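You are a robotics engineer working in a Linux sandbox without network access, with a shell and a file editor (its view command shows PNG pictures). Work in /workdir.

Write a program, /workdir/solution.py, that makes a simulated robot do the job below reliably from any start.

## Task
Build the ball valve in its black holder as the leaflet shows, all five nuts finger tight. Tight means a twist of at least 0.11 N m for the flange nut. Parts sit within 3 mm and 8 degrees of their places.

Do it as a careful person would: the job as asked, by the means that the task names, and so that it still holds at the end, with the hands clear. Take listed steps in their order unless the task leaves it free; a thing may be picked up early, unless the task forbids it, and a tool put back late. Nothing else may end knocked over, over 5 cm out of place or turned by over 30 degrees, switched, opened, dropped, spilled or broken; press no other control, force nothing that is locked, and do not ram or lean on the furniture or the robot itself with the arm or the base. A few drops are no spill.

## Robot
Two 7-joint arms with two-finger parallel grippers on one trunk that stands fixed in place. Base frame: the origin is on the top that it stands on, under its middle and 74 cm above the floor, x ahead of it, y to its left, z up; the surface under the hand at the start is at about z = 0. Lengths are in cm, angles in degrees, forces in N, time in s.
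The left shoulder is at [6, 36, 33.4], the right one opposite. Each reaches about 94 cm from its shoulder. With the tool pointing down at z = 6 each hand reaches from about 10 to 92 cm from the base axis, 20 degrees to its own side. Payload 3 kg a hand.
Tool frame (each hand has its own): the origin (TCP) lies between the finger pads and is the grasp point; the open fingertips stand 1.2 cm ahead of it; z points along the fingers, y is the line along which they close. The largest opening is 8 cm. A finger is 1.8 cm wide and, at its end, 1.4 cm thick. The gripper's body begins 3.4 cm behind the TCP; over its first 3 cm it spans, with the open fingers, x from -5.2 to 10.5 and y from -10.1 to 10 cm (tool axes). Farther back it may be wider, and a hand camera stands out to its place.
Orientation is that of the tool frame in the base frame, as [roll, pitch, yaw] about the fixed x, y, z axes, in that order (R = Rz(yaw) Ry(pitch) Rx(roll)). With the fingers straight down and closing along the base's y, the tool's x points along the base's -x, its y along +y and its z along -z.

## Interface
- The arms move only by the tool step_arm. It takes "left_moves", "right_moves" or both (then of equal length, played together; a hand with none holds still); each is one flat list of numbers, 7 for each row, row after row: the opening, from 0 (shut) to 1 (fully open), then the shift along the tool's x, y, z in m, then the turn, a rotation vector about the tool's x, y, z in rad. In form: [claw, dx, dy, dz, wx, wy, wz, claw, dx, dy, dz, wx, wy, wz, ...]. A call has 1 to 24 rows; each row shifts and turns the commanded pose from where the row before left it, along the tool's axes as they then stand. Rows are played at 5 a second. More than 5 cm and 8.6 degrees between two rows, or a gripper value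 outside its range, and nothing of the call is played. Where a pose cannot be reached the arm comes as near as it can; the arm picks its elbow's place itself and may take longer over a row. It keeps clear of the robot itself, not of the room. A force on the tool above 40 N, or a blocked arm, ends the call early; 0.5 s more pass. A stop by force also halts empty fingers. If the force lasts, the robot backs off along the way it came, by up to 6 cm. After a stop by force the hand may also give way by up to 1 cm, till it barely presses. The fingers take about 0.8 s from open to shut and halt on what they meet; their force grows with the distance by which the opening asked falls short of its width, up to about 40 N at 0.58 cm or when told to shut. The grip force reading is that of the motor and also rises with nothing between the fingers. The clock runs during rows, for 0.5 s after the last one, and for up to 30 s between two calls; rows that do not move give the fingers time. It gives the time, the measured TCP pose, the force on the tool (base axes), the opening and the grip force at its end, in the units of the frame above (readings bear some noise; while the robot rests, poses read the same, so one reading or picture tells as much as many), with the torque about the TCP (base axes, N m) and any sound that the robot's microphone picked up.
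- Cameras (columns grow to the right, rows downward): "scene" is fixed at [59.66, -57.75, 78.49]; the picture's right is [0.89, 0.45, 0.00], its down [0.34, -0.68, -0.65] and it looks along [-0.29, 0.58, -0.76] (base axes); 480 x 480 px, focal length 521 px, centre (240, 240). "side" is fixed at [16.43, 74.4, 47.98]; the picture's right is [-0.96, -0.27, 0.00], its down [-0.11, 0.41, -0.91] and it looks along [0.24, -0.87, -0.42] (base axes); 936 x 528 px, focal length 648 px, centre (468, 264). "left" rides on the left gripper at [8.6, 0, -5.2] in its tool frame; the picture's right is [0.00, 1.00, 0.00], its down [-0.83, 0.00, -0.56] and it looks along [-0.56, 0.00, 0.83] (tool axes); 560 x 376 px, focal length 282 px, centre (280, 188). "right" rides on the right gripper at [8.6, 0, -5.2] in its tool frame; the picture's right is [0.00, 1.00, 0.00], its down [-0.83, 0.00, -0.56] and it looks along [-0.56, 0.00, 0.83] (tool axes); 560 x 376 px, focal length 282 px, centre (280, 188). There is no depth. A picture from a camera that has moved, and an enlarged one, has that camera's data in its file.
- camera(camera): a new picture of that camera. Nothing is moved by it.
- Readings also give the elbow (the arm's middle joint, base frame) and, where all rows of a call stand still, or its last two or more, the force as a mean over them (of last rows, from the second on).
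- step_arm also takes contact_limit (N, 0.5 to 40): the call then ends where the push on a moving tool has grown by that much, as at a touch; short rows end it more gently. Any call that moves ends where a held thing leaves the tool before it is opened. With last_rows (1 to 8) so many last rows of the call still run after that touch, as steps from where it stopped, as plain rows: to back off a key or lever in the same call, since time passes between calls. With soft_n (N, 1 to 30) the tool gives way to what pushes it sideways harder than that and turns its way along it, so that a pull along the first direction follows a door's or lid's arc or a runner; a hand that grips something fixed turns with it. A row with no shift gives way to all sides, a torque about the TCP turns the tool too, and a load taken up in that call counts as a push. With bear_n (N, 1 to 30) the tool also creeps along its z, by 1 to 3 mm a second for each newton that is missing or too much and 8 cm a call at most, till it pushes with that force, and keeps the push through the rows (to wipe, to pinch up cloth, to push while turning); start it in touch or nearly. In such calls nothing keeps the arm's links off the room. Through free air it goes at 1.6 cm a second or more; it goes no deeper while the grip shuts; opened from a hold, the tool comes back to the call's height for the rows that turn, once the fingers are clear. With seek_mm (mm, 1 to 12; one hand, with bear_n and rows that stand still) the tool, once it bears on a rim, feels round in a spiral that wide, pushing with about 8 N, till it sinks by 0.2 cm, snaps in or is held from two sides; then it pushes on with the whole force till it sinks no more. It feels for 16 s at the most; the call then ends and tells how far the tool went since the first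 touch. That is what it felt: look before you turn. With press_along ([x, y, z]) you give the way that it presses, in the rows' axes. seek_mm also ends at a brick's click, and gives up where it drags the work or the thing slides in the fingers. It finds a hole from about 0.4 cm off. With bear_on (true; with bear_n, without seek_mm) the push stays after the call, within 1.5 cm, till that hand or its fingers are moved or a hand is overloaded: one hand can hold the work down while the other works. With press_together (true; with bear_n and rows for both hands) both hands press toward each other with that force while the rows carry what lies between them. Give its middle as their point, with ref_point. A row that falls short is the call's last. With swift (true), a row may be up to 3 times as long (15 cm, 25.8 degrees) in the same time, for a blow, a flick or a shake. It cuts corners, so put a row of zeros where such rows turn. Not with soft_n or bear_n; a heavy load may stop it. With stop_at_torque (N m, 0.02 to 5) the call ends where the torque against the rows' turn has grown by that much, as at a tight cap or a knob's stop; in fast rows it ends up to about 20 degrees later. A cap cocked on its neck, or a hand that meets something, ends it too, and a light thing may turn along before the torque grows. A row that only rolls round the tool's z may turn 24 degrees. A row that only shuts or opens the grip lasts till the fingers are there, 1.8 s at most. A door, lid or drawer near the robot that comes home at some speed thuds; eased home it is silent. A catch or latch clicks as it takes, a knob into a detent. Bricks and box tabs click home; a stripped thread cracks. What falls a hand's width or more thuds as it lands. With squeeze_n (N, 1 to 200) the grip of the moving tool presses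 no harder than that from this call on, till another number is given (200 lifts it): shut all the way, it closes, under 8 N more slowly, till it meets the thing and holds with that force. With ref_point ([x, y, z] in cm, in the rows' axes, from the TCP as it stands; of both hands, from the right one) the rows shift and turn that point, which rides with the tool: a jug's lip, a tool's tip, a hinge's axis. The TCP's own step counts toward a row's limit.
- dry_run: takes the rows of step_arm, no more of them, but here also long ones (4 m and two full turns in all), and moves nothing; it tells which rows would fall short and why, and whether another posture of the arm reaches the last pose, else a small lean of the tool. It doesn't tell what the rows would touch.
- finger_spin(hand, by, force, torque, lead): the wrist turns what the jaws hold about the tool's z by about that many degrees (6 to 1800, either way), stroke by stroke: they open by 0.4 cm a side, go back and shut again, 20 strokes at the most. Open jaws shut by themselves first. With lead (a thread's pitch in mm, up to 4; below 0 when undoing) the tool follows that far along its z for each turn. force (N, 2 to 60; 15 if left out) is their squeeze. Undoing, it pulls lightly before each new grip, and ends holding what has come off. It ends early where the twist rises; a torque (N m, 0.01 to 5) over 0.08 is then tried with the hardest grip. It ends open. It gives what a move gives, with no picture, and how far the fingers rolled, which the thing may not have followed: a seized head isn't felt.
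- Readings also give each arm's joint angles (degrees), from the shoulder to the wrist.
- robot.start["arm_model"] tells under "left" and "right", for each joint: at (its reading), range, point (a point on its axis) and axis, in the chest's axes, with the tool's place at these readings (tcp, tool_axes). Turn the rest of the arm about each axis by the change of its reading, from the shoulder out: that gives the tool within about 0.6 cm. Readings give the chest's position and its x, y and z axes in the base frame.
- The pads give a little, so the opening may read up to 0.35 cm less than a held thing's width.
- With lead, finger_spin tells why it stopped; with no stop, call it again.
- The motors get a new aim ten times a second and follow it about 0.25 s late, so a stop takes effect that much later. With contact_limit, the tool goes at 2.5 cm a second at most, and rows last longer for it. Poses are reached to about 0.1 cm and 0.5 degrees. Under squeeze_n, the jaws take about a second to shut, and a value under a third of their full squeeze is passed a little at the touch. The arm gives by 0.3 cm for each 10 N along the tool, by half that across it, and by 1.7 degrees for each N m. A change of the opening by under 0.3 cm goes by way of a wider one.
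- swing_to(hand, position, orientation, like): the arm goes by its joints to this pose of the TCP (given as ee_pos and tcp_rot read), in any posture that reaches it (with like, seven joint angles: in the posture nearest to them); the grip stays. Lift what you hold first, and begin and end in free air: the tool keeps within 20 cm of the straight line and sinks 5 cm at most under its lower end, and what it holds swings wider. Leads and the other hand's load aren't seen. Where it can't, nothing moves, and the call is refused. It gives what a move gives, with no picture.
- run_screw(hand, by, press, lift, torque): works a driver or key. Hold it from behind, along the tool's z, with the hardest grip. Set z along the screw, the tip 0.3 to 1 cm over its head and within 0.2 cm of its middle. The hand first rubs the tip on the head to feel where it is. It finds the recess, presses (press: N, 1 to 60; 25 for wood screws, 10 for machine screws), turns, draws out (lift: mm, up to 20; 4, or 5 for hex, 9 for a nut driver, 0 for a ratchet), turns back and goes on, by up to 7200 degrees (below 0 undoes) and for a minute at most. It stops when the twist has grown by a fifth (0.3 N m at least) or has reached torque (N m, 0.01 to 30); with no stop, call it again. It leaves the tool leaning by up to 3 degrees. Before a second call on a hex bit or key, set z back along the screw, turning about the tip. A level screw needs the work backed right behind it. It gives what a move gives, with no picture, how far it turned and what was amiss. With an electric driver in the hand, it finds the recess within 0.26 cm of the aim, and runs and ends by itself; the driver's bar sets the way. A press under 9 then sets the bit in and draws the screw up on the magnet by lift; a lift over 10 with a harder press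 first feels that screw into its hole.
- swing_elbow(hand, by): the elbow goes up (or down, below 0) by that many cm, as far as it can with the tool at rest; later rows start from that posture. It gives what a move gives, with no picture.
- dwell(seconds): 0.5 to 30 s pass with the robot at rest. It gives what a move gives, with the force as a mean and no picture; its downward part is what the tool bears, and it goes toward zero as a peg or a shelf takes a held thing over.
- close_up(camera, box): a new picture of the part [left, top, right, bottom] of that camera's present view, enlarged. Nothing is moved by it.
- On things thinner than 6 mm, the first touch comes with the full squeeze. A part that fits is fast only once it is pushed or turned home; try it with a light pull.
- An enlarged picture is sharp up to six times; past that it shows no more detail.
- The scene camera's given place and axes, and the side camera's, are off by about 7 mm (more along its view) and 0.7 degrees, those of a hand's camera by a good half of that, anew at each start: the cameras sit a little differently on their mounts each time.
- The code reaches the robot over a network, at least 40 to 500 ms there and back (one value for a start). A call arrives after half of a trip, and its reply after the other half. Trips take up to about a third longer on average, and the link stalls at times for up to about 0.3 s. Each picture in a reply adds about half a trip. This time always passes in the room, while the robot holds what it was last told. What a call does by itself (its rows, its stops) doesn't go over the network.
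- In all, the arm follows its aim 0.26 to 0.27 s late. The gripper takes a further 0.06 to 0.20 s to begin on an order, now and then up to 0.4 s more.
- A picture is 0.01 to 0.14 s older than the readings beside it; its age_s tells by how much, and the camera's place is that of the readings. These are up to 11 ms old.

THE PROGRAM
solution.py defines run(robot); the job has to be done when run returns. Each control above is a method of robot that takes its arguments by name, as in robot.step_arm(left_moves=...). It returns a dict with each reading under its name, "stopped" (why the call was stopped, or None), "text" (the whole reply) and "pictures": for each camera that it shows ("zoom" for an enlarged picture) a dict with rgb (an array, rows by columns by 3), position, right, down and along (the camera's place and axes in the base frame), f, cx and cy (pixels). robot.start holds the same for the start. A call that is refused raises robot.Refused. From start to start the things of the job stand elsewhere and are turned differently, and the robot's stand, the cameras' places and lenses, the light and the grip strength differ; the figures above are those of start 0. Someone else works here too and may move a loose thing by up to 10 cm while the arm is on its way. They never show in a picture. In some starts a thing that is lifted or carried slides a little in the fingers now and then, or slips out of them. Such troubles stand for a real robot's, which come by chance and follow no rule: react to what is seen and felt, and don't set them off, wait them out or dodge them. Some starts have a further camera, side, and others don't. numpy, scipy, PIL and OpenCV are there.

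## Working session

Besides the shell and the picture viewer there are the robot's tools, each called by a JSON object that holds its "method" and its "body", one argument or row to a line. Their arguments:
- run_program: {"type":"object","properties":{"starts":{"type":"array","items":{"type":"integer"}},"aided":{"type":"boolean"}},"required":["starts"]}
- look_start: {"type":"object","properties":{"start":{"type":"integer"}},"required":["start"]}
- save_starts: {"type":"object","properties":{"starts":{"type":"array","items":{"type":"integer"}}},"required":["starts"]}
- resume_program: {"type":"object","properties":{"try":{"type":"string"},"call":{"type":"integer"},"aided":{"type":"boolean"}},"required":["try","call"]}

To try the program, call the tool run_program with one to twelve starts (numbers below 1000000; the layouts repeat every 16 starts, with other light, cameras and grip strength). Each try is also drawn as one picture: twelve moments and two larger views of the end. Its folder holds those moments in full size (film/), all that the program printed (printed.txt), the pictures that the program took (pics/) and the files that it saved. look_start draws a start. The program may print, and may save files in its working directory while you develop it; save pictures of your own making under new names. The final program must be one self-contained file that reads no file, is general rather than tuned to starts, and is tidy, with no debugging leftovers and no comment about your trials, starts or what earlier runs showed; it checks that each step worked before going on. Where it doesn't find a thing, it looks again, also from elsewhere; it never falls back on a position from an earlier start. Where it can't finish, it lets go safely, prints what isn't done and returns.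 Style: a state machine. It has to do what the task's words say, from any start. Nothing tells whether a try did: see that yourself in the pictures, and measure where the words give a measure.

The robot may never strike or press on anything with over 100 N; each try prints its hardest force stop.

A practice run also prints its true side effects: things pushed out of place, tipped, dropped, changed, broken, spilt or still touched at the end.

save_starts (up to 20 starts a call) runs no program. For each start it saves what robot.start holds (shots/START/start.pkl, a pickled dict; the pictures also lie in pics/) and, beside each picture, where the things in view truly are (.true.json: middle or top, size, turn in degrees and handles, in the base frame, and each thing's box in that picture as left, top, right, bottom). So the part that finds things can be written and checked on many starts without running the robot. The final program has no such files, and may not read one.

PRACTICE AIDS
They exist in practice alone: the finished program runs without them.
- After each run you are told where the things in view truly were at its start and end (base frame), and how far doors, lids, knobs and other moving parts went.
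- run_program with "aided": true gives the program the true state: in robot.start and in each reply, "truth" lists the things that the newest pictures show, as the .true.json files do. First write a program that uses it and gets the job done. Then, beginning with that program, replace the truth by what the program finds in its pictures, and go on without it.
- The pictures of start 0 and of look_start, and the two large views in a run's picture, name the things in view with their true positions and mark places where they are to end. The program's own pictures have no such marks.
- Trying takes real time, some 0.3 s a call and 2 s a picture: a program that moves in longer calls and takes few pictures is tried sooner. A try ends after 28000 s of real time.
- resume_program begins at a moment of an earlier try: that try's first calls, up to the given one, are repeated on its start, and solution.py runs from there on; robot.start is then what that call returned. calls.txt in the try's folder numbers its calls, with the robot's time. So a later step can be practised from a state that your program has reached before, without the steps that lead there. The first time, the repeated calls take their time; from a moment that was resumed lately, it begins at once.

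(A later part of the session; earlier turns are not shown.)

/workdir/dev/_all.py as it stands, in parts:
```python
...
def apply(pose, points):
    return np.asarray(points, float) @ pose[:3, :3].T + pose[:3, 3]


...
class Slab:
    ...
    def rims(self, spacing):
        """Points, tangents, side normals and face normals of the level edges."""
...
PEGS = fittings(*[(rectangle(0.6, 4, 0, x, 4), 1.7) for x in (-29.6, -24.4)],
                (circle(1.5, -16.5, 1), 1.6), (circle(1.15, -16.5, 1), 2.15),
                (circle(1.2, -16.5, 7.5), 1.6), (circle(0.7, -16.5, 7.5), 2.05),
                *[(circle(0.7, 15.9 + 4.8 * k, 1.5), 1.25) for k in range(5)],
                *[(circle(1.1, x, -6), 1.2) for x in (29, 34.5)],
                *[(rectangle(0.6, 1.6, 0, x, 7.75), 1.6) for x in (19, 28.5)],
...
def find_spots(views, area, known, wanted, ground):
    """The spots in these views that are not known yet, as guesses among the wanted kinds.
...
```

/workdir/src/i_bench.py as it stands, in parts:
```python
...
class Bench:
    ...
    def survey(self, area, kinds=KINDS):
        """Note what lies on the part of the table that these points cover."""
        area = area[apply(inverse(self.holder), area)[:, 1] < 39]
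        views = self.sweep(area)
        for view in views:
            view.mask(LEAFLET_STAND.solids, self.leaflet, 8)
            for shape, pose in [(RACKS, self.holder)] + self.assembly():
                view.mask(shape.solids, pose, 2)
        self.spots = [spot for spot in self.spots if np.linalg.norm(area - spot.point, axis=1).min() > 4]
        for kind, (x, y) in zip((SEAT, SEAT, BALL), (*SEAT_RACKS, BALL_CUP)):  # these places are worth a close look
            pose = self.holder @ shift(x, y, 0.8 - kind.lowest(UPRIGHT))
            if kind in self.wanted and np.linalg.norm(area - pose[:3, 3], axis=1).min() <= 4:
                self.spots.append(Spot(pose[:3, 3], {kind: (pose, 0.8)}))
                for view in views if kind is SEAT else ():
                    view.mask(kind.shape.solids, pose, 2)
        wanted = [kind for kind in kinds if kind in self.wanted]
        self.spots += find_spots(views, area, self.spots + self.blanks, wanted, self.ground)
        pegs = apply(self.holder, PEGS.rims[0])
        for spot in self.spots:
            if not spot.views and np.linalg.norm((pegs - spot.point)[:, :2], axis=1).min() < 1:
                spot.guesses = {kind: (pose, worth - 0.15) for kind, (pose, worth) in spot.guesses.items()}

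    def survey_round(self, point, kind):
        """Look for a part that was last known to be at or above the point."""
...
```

```bash
cd /workdir; python3 - <<'E'
from dev.sub import sub
sub('src/i_bench.py','''        self.spots += find_spots(views, area, self.spots + self.blanks, wanted, self.ground)
        pegs = apply(self.holder, PEGS.rims[0])
        for spot in self.spots:
            if not spot.views and np.linalg.norm((pegs - spot.point)[:, :2], axis=1).min() < 1:
                spot.guesses = {kind: (pose, worth - 0.15) for kind, (pose, worth) in spot.guesses.items()}
''','''        pegs = apply(self.holder, PEGS.rims[0])
        for spot in find_spots(views, area, self.spots + self.blanks, wanted, self.ground):
            if np.linalg.norm((pegs - spot.point)[:, :2], axis=1).min() < 1:  # a bare peg looks like a small part
                spot.guesses = {kind: (pose, max(worth - 0.15, 0)) for kind, (pose, worth) in spot.guesses.items()}
            self.spots.append(spot)
''')
E
for r in 83 88 89 91 94; do echo "== $r"; grep -E "DROP|SKIP|PRINT|STOP|force" runs/030_start$r/log.txt | cut -c1-130 | awk '{k=$0; sub(/^\[[0-9]+ [0-9]+s\]/,"",k); if(k==p){n++}else{if(n)print "   x"n+1; print; n=0}; p=k}' | head -70; done
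```

```text
== 83
[133 230s]   DROP seat at [-22.66  -6.43   7.29] yaw 179.9 tilt 2.4
[145 252s]   PRINT seat: it slipped out
[149 272s]   PRINT seat: it cannot be reached
   x7
[173 307s]   SKIP seat
[197 351s]   DROP ball at [ -6.89 -13.56   6.63] yaw 42.0 tilt 1.0
[211 373s]   PRINT ball: it slipped out
[265 467s]   DROP thrust washer at [-12.73   1.19   6.21] yaw -44.9 tilt 2.1
[285 514s]   PRINT thrust washer: it slipped out
[337 618s]   DROP gasket at [-26.77   2.93   6.11] yaw -8.7 tilt 9.6
[349 641s]   PRINT gasket: it slipped out
[451 849s]   DROP nut at [-0.24 -8.53 10.9 ] yaw -90.9 tilt 3.2
[473 888s]   PRINT nut: it slipped out
[565 1080s]   DROP nut at [-1.47 -1.06 15.82] yaw -116.7 tilt 0.6
[585 1117s]   PRINT nut: it slipped out
[678 1303s]   DROP nut at [30.43 14.55  5.21] yaw 131.3 tilt 1.2
[688 1314s]   PRINT nut: it slipped out
[733 1390s]   DROP nut at [-0.47  4.64 12.6 ] yaw 175.0 tilt 0.2
[753 1422s]   PRINT nut: it slipped out
[806 1536s]   DROP packing ring at [ 0.95  0.33 15.56] yaw -104.1 tilt 0.1
[828 1578s]   PRINT packing ring: it slipped out
[834 1619s]   PRINT packing ring: it cannot be reached
   x3
[1014 1928s]   PRINT steel washer: it cannot be reached
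[1035 1966s]   DROP steel washer at [-7.37  3.4   9.88] yaw 149.9 tilt 3.7
[1055 1998s]   PRINT steel washer: it slipped out
[1077 2088s]   PRINT steel washer: it cannot be reached
   x6
[1105 2146s]   SKIP steel washer
[1194 2313s]   PRINT left: 0 sim 2313 cpu 815
== 88
[170 298s]   DROP ball at [ -8.06 -10.26   6.91] yaw -172.7 tilt 0.5
[180 319s]   PRINT ball: it slipped out
[231 412s]   DROP thrust washer at [-6.74  1.09 11.07] yaw -29.7 tilt 1.2
[249 452s]   PRINT thrust washer: it slipped out
[297 553s]   DROP gasket at [-17.13   5.04   6.42] yaw 23.2 tilt 0.2
[307 566s]   PRINT gasket: it slipped out
   x2
[450 811s]   DROP nut at [ 0.41 -1.31 15.91] yaw -14.6 tilt 0.2
[470 851s]   PRINT nut: it slipped out
[483 908s]   PRINT nut: the fingers met something
[531 990s]   DROP nut at [ 0.38 -0.52 15.97] yaw 98.6 tilt 9.9
[553 1022s]   PRINT nut: it slipped out
[634 1234s]   PRINT nut: Kind(name='nut', colour='steel', shape=<<run_path>.Shape object at 0x7f49d6693d80>, twins=[array([[1., 0.
   x8
[634 1234s]   SKIP nut
[683 1311s]   DROP gland bush at [ 2.47  1.23 15.84] yaw 129.1 tilt 0.5
[703 1342s]   PRINT gland bush: it slipped out
[707 1377s]   PRINT gland bush: Kind(name='gland bush', colour='brass', shape=<<run_path>.Shape object at 0x7f49d6289c70>, twins=[
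   x7
[707 1377s]   SKIP gland bush
[737 1426s]   DROP lever at [28.2  -1.91  5.65] yaw -12.2 tilt 0.8
[749 1448s]   PRINT lever: it slipped out
[972 1882s]   PRINT nut: the fingers met something
[1033 2000s]   DROP nut at [ 6.15  4.08 14.39] yaw 112.6 tilt 0.1
[1053 2032s]   PRINT nut: it slipped out
[1057 2067s]   PRINT nut: it cannot be reached
   x4
[1069 2093s]   SKIP nut
[1069 2093s]   PRINT left: 0 sim 2093 cpu 763
== 89
[266 486s]    ! step_arm ['stopped in row 1 (right hand): the force on the tool passed its limit at 40 N (the readings are from af
[271 491s]   DROP gasket at [45.11 17.49  4.44] yaw -110.1 tilt 0.1
[281 504s]   PRINT gasket: it slipped out
[329 577s]   DROP bonnet at [10.13 -9.87  5.91] yaw 175.9 tilt 6.9
[341 599s]   PRINT bonnet: it slipped out
[420 735s]   DROP nut at [-4.03  7.62  9.41] yaw 132.3 tilt 0.5
[438 767s]   PRINT nut: it slipped out
[442 802s]   PRINT nut: it cannot be reached
   x2
[506 909s]   DROP nut at [ 7.06 -0.94 11.73] yaw 120.2 tilt 0.6
[528 946s]   PRINT nut: it slipped out
[534 988s]   PRINT nut: it cannot be reached
   x2
[585 1065s]   DROP nut at [ 7.73 -2.17 12.02] yaw -77.2 tilt 0.7
[605 1102s]   PRINT nut: it slipped out
[652 1222s]   DROP packing ring at [ 4.98  3.88 15.41] yaw 151.8 tilt 0.3
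[670 1249s]   PRINT packing ring: it slipped out
[678 1291s]   PRINT packing ring: it has moved
   x2
[737 1382s]   DROP gland bush at [22.24 16.28  5.86] yaw 110.4 tilt 1.5
[747 1396s]   PRINT gland bush: it slipped out
[807 1491s]   DROP lever at [28.07  6.87  6.54] yaw -3.0 tilt 4.1
[819 1509s]   PRINT lever: it slipped out
[953 1760s]   PRINT nut: it cannot be reached
[965 1789s]   PRINT nut: it had to be pushed clear
[970 1797s]   PRINT nut: it cannot be reached
[980 1814s]   PRINT nut: the fingers met something
[993 1839s]   PRINT nut: it had to be pushed clear
[1056 1949s]   DROP nut at [15.32 -4.32  8.67] yaw 4.9 tilt 0.8
[1078 1990s]   PRINT nut: it slipped out
[1078 1990s]   SKIP nut
[1078 1990s]   PRINT left: 0 sim 1990 cpu 722
== 91
[118 267s]    ! step_arm ['stopped in row 2 (right hand): the force on the tool passed its limit at 40 N (the readings are from af
[183 393s]   PRINT ball: it slipped out
[200 439s]   DROP ball at [-13.04   4.76  14.73] yaw 2.0 tilt 50.6
[208 451s]   PRINT ball: it slipped out
[283 622s]   DROP thrust washer at [-12.84   1.52   6.27] yaw 116.4 tilt 1.6
[303 677s]   PRINT thrust washer: it slipped out
[314 724s]   PRINT thrust washer: the fingers met something
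[368 843s]   PRINT gasket: the fingers met something
[417 936s]   PRINT gasket: it slipped out
[432 978s]    ! step_arm ['stopped in row 1 (left hand): the force on the tool passed its limit at 40 N (the readings are from aft
[441 992s]   PRINT gasket: it slipped out
[555 1226s]   DROP nut at [25.78  5.67  6.03] yaw 134.0 tilt 0.3
[565 1242s]   PRINT nut: it slipped out
[602 1322s]   PRINT nut: it cannot be reached
   x2
[657 1440s]   DROP nut at [-4.    1.63 11.38] yaw 119.5 tilt 0.3
[675 1476s]   PRINT nut: it slipped out
[823 1862s]   DROP packing ring at [ 2.54 -2.12 13.39] yaw -7.3 tilt 0.7
[845 1906s]   PRINT packing ring: it slipped out
[985 2294s]   PRINT packing ring: no packing ring is to be seen
[985 2294s]   SKIP packing ring
[1045 2403s]   DROP lever at [23.99  6.81  9.31] yaw -2.3 tilt 4.2
[1055 2418s]   PRINT lever: it slipped out
[1059 2428s]   PRINT lever: it cannot be reached
   x2
[1107 2543s]   PRINT lever: it is not in its place
[1166 2654s]   DROP steel washer at [-2.83  1.69 15.26] yaw 66.0 tilt 0.3
[1186 2692s]   PRINT steel washer: it slipped out
[1192 2733s]   PRINT steel washer: it cannot be reached
   x7
[1222 2814s]   SKIP steel washer
[1351 3172s]   DROP nut at [14.08  4.58  9.09] yaw -84.3 tilt 0.2
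[1371 3209s]   PRINT nut: it slipped out
[1400 3291s]   PRINT left: 0 sim 3291 cpu 1135
== 94
[145 250s]   DROP seat at [-19.18  -4.21   7.25] yaw 0.7 tilt 0.7
[165 306s]   PRINT seat: it slipped out
[256 479s]   DROP ball at [-22.12   4.22   8.49] yaw 1.3 tilt 1.4
[266 490s]   PRINT ball: it slipped out
[431 854s]   PRINT ball: no ball is to be seen
[431 854s]   SKIP ball
[431 854s]   PRINT left: 13 sim 854 cpu 324
```

```bash
cd /workdir; grep -v "head pan" runs/030_start91/log.txt | awk -F'[][ ]' '$2>=100 && $2<=200' | cut -c1-260 | head -70; echo; grep -v "head pan" runs/030_start89/log.txt | awk -F'[][ ]' '$2>=245 && $2<=272' | cut -c1-260 | head -30
```

```text
[101 237s]   approach 6 #0 right cost 1.4 lean 0 yaw 1 lift 0.00 w 0.62
[106 245s]   shut -> 0.57 G 33 [0.1, 0.8, 0.0]
[106 245s]   gripped 0.57 refit [-0.01 -0.    0.01] err [ 0.01 -0.   -0.04] F [0.1, 0.8, 0.0]
[109 248s]   held v40 MOVED [-0.01  0.05  0.7 ] rot [ 0. -0.  0.] [-0.02  0.05  2.84] open 0.56 | [-0.1  0.1  2.9]
[109 248s] CARRY seat cpu 64 real 299 rss 282
[113 254s]   held v41 same [-0.02  0.05  2.84] open 0.56 | [-0. -0.  3.]
[113 254s] INSERT seat cpu 65 real 305 rss 282
[117 265s]   in h 0.69 off [-0.07  0.  ] F [-0.2, 0.5, 1.1] T [0.02, 0.02, 0.02]
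[118 267s]    ! step_arm ['stopped in row 2 (right hand): the force on the tool passed its limit at 40 N (the readings are from after the stop); the commanded pose is now the measured one']
[118 267s] CHECK seat cpu 65 real 314 rss 282
[122 270s]   placed [42, 43] [-1.89  0.    4.8 ] yaw -0.0 tilt 0.8 h 0.80 merit 1.23 | seat [-1.9  0.   4. ] y0 t0
[125 276s]   placed [42, 43, 44] [-1.89 -0.05  4.04] yaw -0.8 tilt 0.7 h 0.04 merit 1.10 | seat [-1.9  0.   4. ] y0 t0
[125 276s] TICK_OFF seat cpu 65 real 320 rss 282
[125 276s] FIND seat cpu 65 real 320 rss 293
[129 284s]   examine seat True [45, 46] [-22.98  -6.5    2.69] yaw 0.4 tilt 0.0 {'seat': 1.06} | seat [-23.   -6.5   2.7] y0 t0
[129 284s] PICK seat cpu 67 real 325 rss 293
[132 291s]   approach 6 #0 right cost 1.3 lean 0 yaw -180 lift 0.00 w 0.62
[137 299s]   shut -> 0.61 G 33 [0.3, 0.0, 0.6]
[137 299s]   gripped 0.61 refit [-0.  0. -0.] err [ 0.06 -0.07 -0.11] F [0.3, 0.0, 0.6]
[140 302s]   held v48 same [-0.07  0.    2.21] open 0.61 | [-0.1  0.   2.2]
[140 302s] CARRY seat cpu 68 real 338 rss 293
[144 308s]   held v49 same [-0.07  0.    2.21] open 0.61 | [-0.   0.1  2.2]
[144 308s] INSERT seat cpu 68 real 346 rss 293
[147 318s]   in h 1.44 off [0.01 0.06] F [-0.6, -0.6, -0.8] T [0.02, 0.01, -0.01]
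[148 320s] CHECK seat cpu 68 real 354 rss 293
[152 324s]   placed [50, 51] [ 1.88 -0.01  4.  ] yaw -1.8 tilt 0.5 h 0.00 merit 1.13 | seat [1.9 0.  4. ] y0 t0
[152 324s] TICK_OFF seat cpu 69 real 357 rss 293
[152 324s] FIND ball cpu 69 real 357 rss 293
[161 349s]   examine ball True [52, 53, 54] [-25.78  17.19   1.95] yaw 172.8 tilt 100.0 {'ball': 0.84} | 
[161 349s] PICK ball cpu 76 real 391 rss 293
[161 349s]   approach 0 None
[164 361s]   approach 2 #0 left cost 3.2 lean 28 yaw -179 lift 0.08 w 1.19
[169 369s]   shut -> 1.13 G 33 [-0.2, 1.8, 2.7]
[169 369s]   gripped 1.13 refit [ 0.07  0.01 -0.19] err [ 0.12 -0.03 -0.1 ] F [-0.2, 1.8, 2.7]
[172 372s]   held v56 MOVED [-0.15  0.01 -0.29] rot [ 0.   0.1 -0. ] [-5.37  0.01  2.27] open 1.12 | [-1.9  0.   1.7]
[172 372s] PUT_DOWN ball cpu 78 real 408 rss 293
[175 381s]    ! step_arm ['stopped in row 1 (left hand): the held thing left the tool; the commanded pose is now the measured one']
[183 393s]   survey 145 leve1.25(32,7) bonn1.05(18,-10) pack0.91(9,-12) glan1.01(15,5) nut0.98(34,-0) nut1.08(33,-17) nut1.01(35,15) nut0.96(-6,-11) nut0.91(26,-1) stee1.06(-21,6) stee0.71(6,-29) gask1.04(-30,2) nut0.87(-47,14)
[183 393s]   PRINT ball: it slipped out
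[183 393s] RECOVER ball cpu 89 real 448 rss 317
[183 393s] FIND ball cpu 89 real 448 rss 317
[187 409s]   examine ball True [60, 61] [-46.96  13.66   1.8 ] yaw -86.6 tilt 99.0 {'ball': 0.97} | 
[187 409s] PICK ball cpu 92 real 464 rss 317
[190 420s]   approach 2 #0 left cost 3.1 lean 27 yaw -177 lift 0.00 w 1.19
[194 427s]    ! step_arm ['touch']
[195 428s]   shut -> 1.16 G 33 [-0.3, -0.7, -0.3]
[195 428s]   gripped 1.16 refit [ 0.06  0.03 -0.13] err [-0.07  0.03 -0.13] F [-0.3, -0.7, -0.3]
[198 431s]   held v63 MOVED [0.5  0.   1.11] rot [ 0.  12.1  0. ] [-4.57  0.    3.6 ] open 1.15 | [-1.7 -0.   1.7]
[198 431s] CARRY ball cpu 93 real 476 rss 317
[200 439s]   DROP ball at [-13.04   4.76  14.73] yaw 2.0 tilt 50.6

[246 451s]   held v72 same [0.09 3.37 0.64] open 2.17 | [0.2 3.4 0.5]
[246 451s] PUT_DOWN gasket cpu 93 real 529 rss 285
[252 466s] FIND gasket cpu 94 real 544 rss 285
[257 474s]   examine gasket True [73, 74] [45.2  17.48  0.09] yaw -110.4 tilt 0.0 {'gasket': 1.06} | gasket [45.2 17.5  0.1] y-109 t0
[257 474s] PICK gasket cpu 96 real 552 rss 285
[260 480s]   approach 2 #0 right cost 2.1 lean 0 yaw 160 lift 0.34 w 5.60
[264 485s]    ! step_arm ['touch']
[266 486s]    ! step_arm ['stopped in row 1 (right hand): the force on the tool passed its limit at 40 N (the readings are from after the stop); the commanded pose is now the measured one']
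[266 486s]   shut -> 5.55 G 30 [0.0, 1.2, 1.1]
[266 486s]   gripped 5.55 refit [-0.    0.02 -0.03] err [-0.06 -0.07 -0.13] F [0.0, 1.2, 1.1]
[269 489s]   held v76 same [3.06 0.   1.17] open 5.55 | [3.1 0.  1.2]
[269 489s] CARRY gasket cpu 97 real 562 rss 285
[271 491s]   DROP gasket at [45.11 17.49  4.44] yaw -110.1 tilt 0.1
```

```bash
cd /workdir; cat src/h_arm.py
```

```text
# ---------------------------------------------------------------- the arms

CRUISE = 33.0  # the height from which a hand may swing freely over the leaflet
WIDE_OPEN = 8.0
DOWN = turn(Y, 180)
FOLDED, ERECT = (-45, 0, 100, 0, 125, 0), (0, 0, 55, 0, 125, 0)  # joints two to seven


def pointing(yaw, pitch=0.0):
    """Fingers down, the camera looking toward yaw; a positive pitch steepens its view."""
    return turn(Z, yaw) @ turn(Y, pitch) @ DOWN


def at_height(pose, z):
    return shift(z=z - pose[2, 3]) @ pose


class Arm:
    """One arm with its gripper and camera.  Both arms share the readings."""

    def __init__(self, robot, name, readings):
        self.robot, self.name, self.readings = robot, name, readings
        chest = frame(readings["chest position"], np.transpose(readings["chest axes"]))
        self.chain = Chain(readings["arm_model"][name], chest)
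        self.base = self.chain.points[0] * [1, 1, 0]
        self.mount = np.eye(4)
        self.camera_offset = np.zeros(3)
        self.aim = self.pose
        self.claw = WIDE_OPEN
        self.parked = None
        self.room = None
        self.steadying = False

    @property
    def pose(self):
        rotation = Rotation.from_euler("xyz", self.readings[f"{self.name}_tcp_rot"], degrees=True)
        return frame(self.readings[f"{self.name}_ee_pos"], rotation.as_matrix())

    @property
    def joints(self):
        return np.radians(self.readings[f"{self.name}_joint angles"])

    @property
    def opening(self):
        return self.readings[f"{self.name}_opening"]

    def bearing(self, point):
        return np.degrees(np.arctan2(*(point - self.base)[1::-1]))

    def postures(self, poses):
        """A roomy elbow-up posture for each pose, and its degrees to the nearest joint limit (-1: out of reach)."""
        elbows = np.repeat([0.0, 40.0, -40.0], len(poses))
        goals = np.tile(poses, (3, 1, 1))
        joints, reached = self.chain.solve(goals, self.chain.seeds(goals, elbows), 30, 0.1)
        margins = np.where(reached, self.chain.margin(joints), -1).reshape(3, -1)
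        best = np.argmax(np.minimum(margins, 8) - [[0], [0.5], [0.5]], axis=0)
        each = np.arange(len(poses))
        return joints.reshape(3, -1, 7)[best, each], margins[best, each]

    def rolls(self, degrees, sink):
        """Quick rows that roll the tool about its own axis and shift it along that."""
        count = int(np.ceil(abs(degrees) / 23.5))
        return [[self.claw / WIDE_OPEN, 0, 0, sink / 100 / count, 0, 0, np.radians(degrees) / count]] * count

    def rows(self, poses, step, turn_step=8.0):
        rows, last = [], self.aim
        for pose in poses:
            count = int(np.ceil(max(distance(last, pose) / step, angle_of(inverse(last) @ pose) / turn_step, 1e-3)))
            path = [between(last, pose, k / count) for k in range(count + 1)]
            for a, b in zip(path, path[1:]):
                change = inverse(a) @ b
                rows.append([self.claw / WIDE_OPEN, *(change[:3, 3] / 100), *rotvec(change)])
            last = pose
        return rows

    def play(self, rows, **options):
        """Play rows and return why they were stopped, if they were."""
        stopped = None
        for first in range(0, len(rows), 24):
            batch = np.array(rows[first:first + 24], float)
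            reply = self.robot.step_arm(**{f"{self.name}_moves": batch.ravel().tolist()}, **options)
            self.readings.update(reply)
            self.parked, stopped = None, reply["stopped"]
            for row in batch:
                self.aim = self.aim @ frame(100 * row[1:4], Rotation.from_rotvec(row[4:]).as_matrix())
            astray = distance(self.aim, self.pose) > 0.8 or angle_of(inverse(self.aim) @ self.pose) > 5
            if stopped or astray or "out of reach" in reply["text"]:
                self.aim = self.pose
                return stopped or "out of reach"
        return stopped

    def move(self, *poses, step=4.0, turn_step=8.0, **options):
        return self.play(self.rows(poses, step, turn_step), **options)

    def home_in(self, *poses, **options):
        """A move whose first stretch makes up for how far the tool now stands from its aim."""
        lag = self.aim @ inverse(self.pose)
        return self.move(*[lag @ pose for pose in poses], **options)

    def sink_to(self, pose):
        """Come down to the pose in the plane of the pads, ever more gently, unless something is in the way."""
        up = unit(Z - pose[2, 1] * pose[:3, 1])
        return self.move(frame(1.6 * up) @ pose, step=1.5) \
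            or self.move(frame(0.45 * up) @ pose, step=0.25, contact_limit=4) \
            or self.home_in(pose, step=0.15, contact_limit=4)

    def feel_in(self):
        """Bear down lightly and feel round till what is held sinks in."""
        self.play(self.pause(2), bear_n=6, seek_mm=3, press_along=(-self.aim[2, :3]).tolist())
        self.aim = self.pose

    def can_move(self, *poses):
        rows = np.array(self.rows(poses, 1e3, 1e3))
        return "fall short" not in self.robot.dry_run(**{f"{self.name}_moves": rows.ravel().tolist()})["text"]

    def pause(self, count=1):
        """Rows that stand still, so that the fingers can move."""
        return [[self.claw / WIDE_OPEN, 0, 0, 0, 0, 0, 0]] * count

    def set_opening(self, opening):
        self.claw = min(opening, WIDE_OPEN)
        return self.play(self.pause(2))

    def rise(self, height=CRUISE):
        if self.aim[2, 3] < height - 1 and self.move(at_height(self.aim, height)):
            self.move(at_height(self.aim, height))

    def swing(self, pose, joints):
        """Go by the joints, by way of more open air if the room is in the way, and say whether it got there."""
        ends = np.array([self.pose, pose])
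        ends[:, :3, 3] += 15 * unit(self.base * [1, 0.5, 0] + [32, 0, 42] - ends[:, :3, 3])
        detours = self.chain.solve(ends, np.array([self.joints, joints]))[0]
        for route in ([], detours[1:], detours[:1], detours):
            stops = [self.joints, *route, joints]
            way = np.vstack([np.linspace(a, b, 16)[2:] for a, b in zip(stops, stops[1:])])
            if self.room.hand_gaps(self.chain.forward(way)[0], WIDE_OPEN)[:, 2].min() >= 0:
                return all(self.leap(self.chain.forward(via[None])[0][0], via) for via in route) and self.leap(pose, joints)
        return False

    def leap(self, pose, joints):
        angles = Rotation.from_matrix(pose[:3, :3]).as_euler("xyz", degrees=True)
        try:
            reply = self.robot.swing_to(hand=self.name, position=pose[:3, 3].tolist(), orientation=angles.tolist(),
                                        like=np.degrees(joints).tolist())
        except self.robot.Refused:
            return False
        self.readings.update(reply)
        arrived = not reply["stopped"] and distance(pose, self.pose) < 0.6
        self.aim, self.parked = pose if arrived else self.pose, None
        return arrived

    def stand(self, posture, heading):
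        joints = np.radians([np.clip(heading, -155, 155) * self.chain.axes[0, 2], *posture])
        return self.swing(self.chain.forward(joints[None])[0][0], joints)

    def travel(self, pose, joints):
        """Rise and swing to a high pose, if need be by way of the folded posture."""
        self.rise()
        if self.swing(pose, joints):
            return True
        if not all(self.stand(FOLDED, self.bearing(at[:3, 3])) for at in (self.aim, pose)):
            return False
        return self.swing(pose, joints)

    def get_above(self, tool, joints):
        """Travel to a high pose from which the tool can sink straight to this pose, and say whether it can."""
        for height in (CRUISE, CRUISE - 6, CRUISE - 12):
            high = at_height(tool, max(height, tool[2, 3] + 6))
            (posture,), (reached,) = self.chain.solve(high[None], joints[None])
            if reached and self.chain.margin(posture) > 2:
                return self.travel(high, posture) and self.can_move(tool)
        return False

    def park(self, away_from):
        """Fold up; if the other arm is to work close by, turn away from there as well."""
        side = np.sign(self.base[1])
        near = np.linalg.norm((away_from - self.base)[:2]) < 38
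        wanted = side * (np.clip(side * self.bearing(2 * self.base - away_from) % 360, 90, 150) if near else 15)
        if self.steadying or self.parked is not None and (not near or abs(wanted - self.parked) < 15):
            return
        if self.parked is None:
            self.rise()
            self.stand(FOLDED, self.bearing(self.aim[:3, 3]))
        if self.stand(FOLDED, wanted):
            if near:
                self.stand(ERECT, wanted)
            self.parked = wanted

    def picture(self, point=None, size=None):
        """A view from the hand's camera, enlarged round the point so that it is size cm high."""
        if point is None:
            reply = self.robot.camera(camera=self.name)
        else:
            lens = self.readings["lenses"][self.name]
            local = apply(inverse(self.pose @ CAMERA @ self.mount), point)
            whole = np.array(lens["rgb"].shape[1::-1])
            box = whole * np.clip(size * lens["f"] / local[2] / whole[1], 1 / 6, 1)
            corner = np.clip(local[:2] / local[2] * lens["f"] + whole / 2 - box / 2, 0, whole - box)
            reply = self.robot.close_up(camera=self.name, box=np.r_[corner, corner + box].round().astype(int).tolist())
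        picture, = reply["pictures"].values()
        view = View({**picture, "position": picture["position"] - self.camera_offset}, self.mount)
        view.blockers.append((Shape(finger_blocks(self.opening), 5.0), self.pose))
        return view
```

```bash
cd /workdir; ls runs/030_start89 | grep -v -E "^ck|^v[0-9]"; grep -l -i "hardest" runs/0[23]*/*.txt | head; grep -h "passed its limit" runs/029_*/calls.txt runs/030_*/calls.txt runs/025_*/calls.txt 2>/dev/null | cut -c1-200 | head; sed -n 264,268p runs/030_start89/calls.txt | cut -c1-250
```

```text
calls.txt
film
film.png
log.txt
pics
printed.txt
solution.py
264 484.6 s step_arm
265 485.4 s step_arm
266 486.4 s step_arm
267 487.9 s step_arm
268 488.8 s step_arm
```

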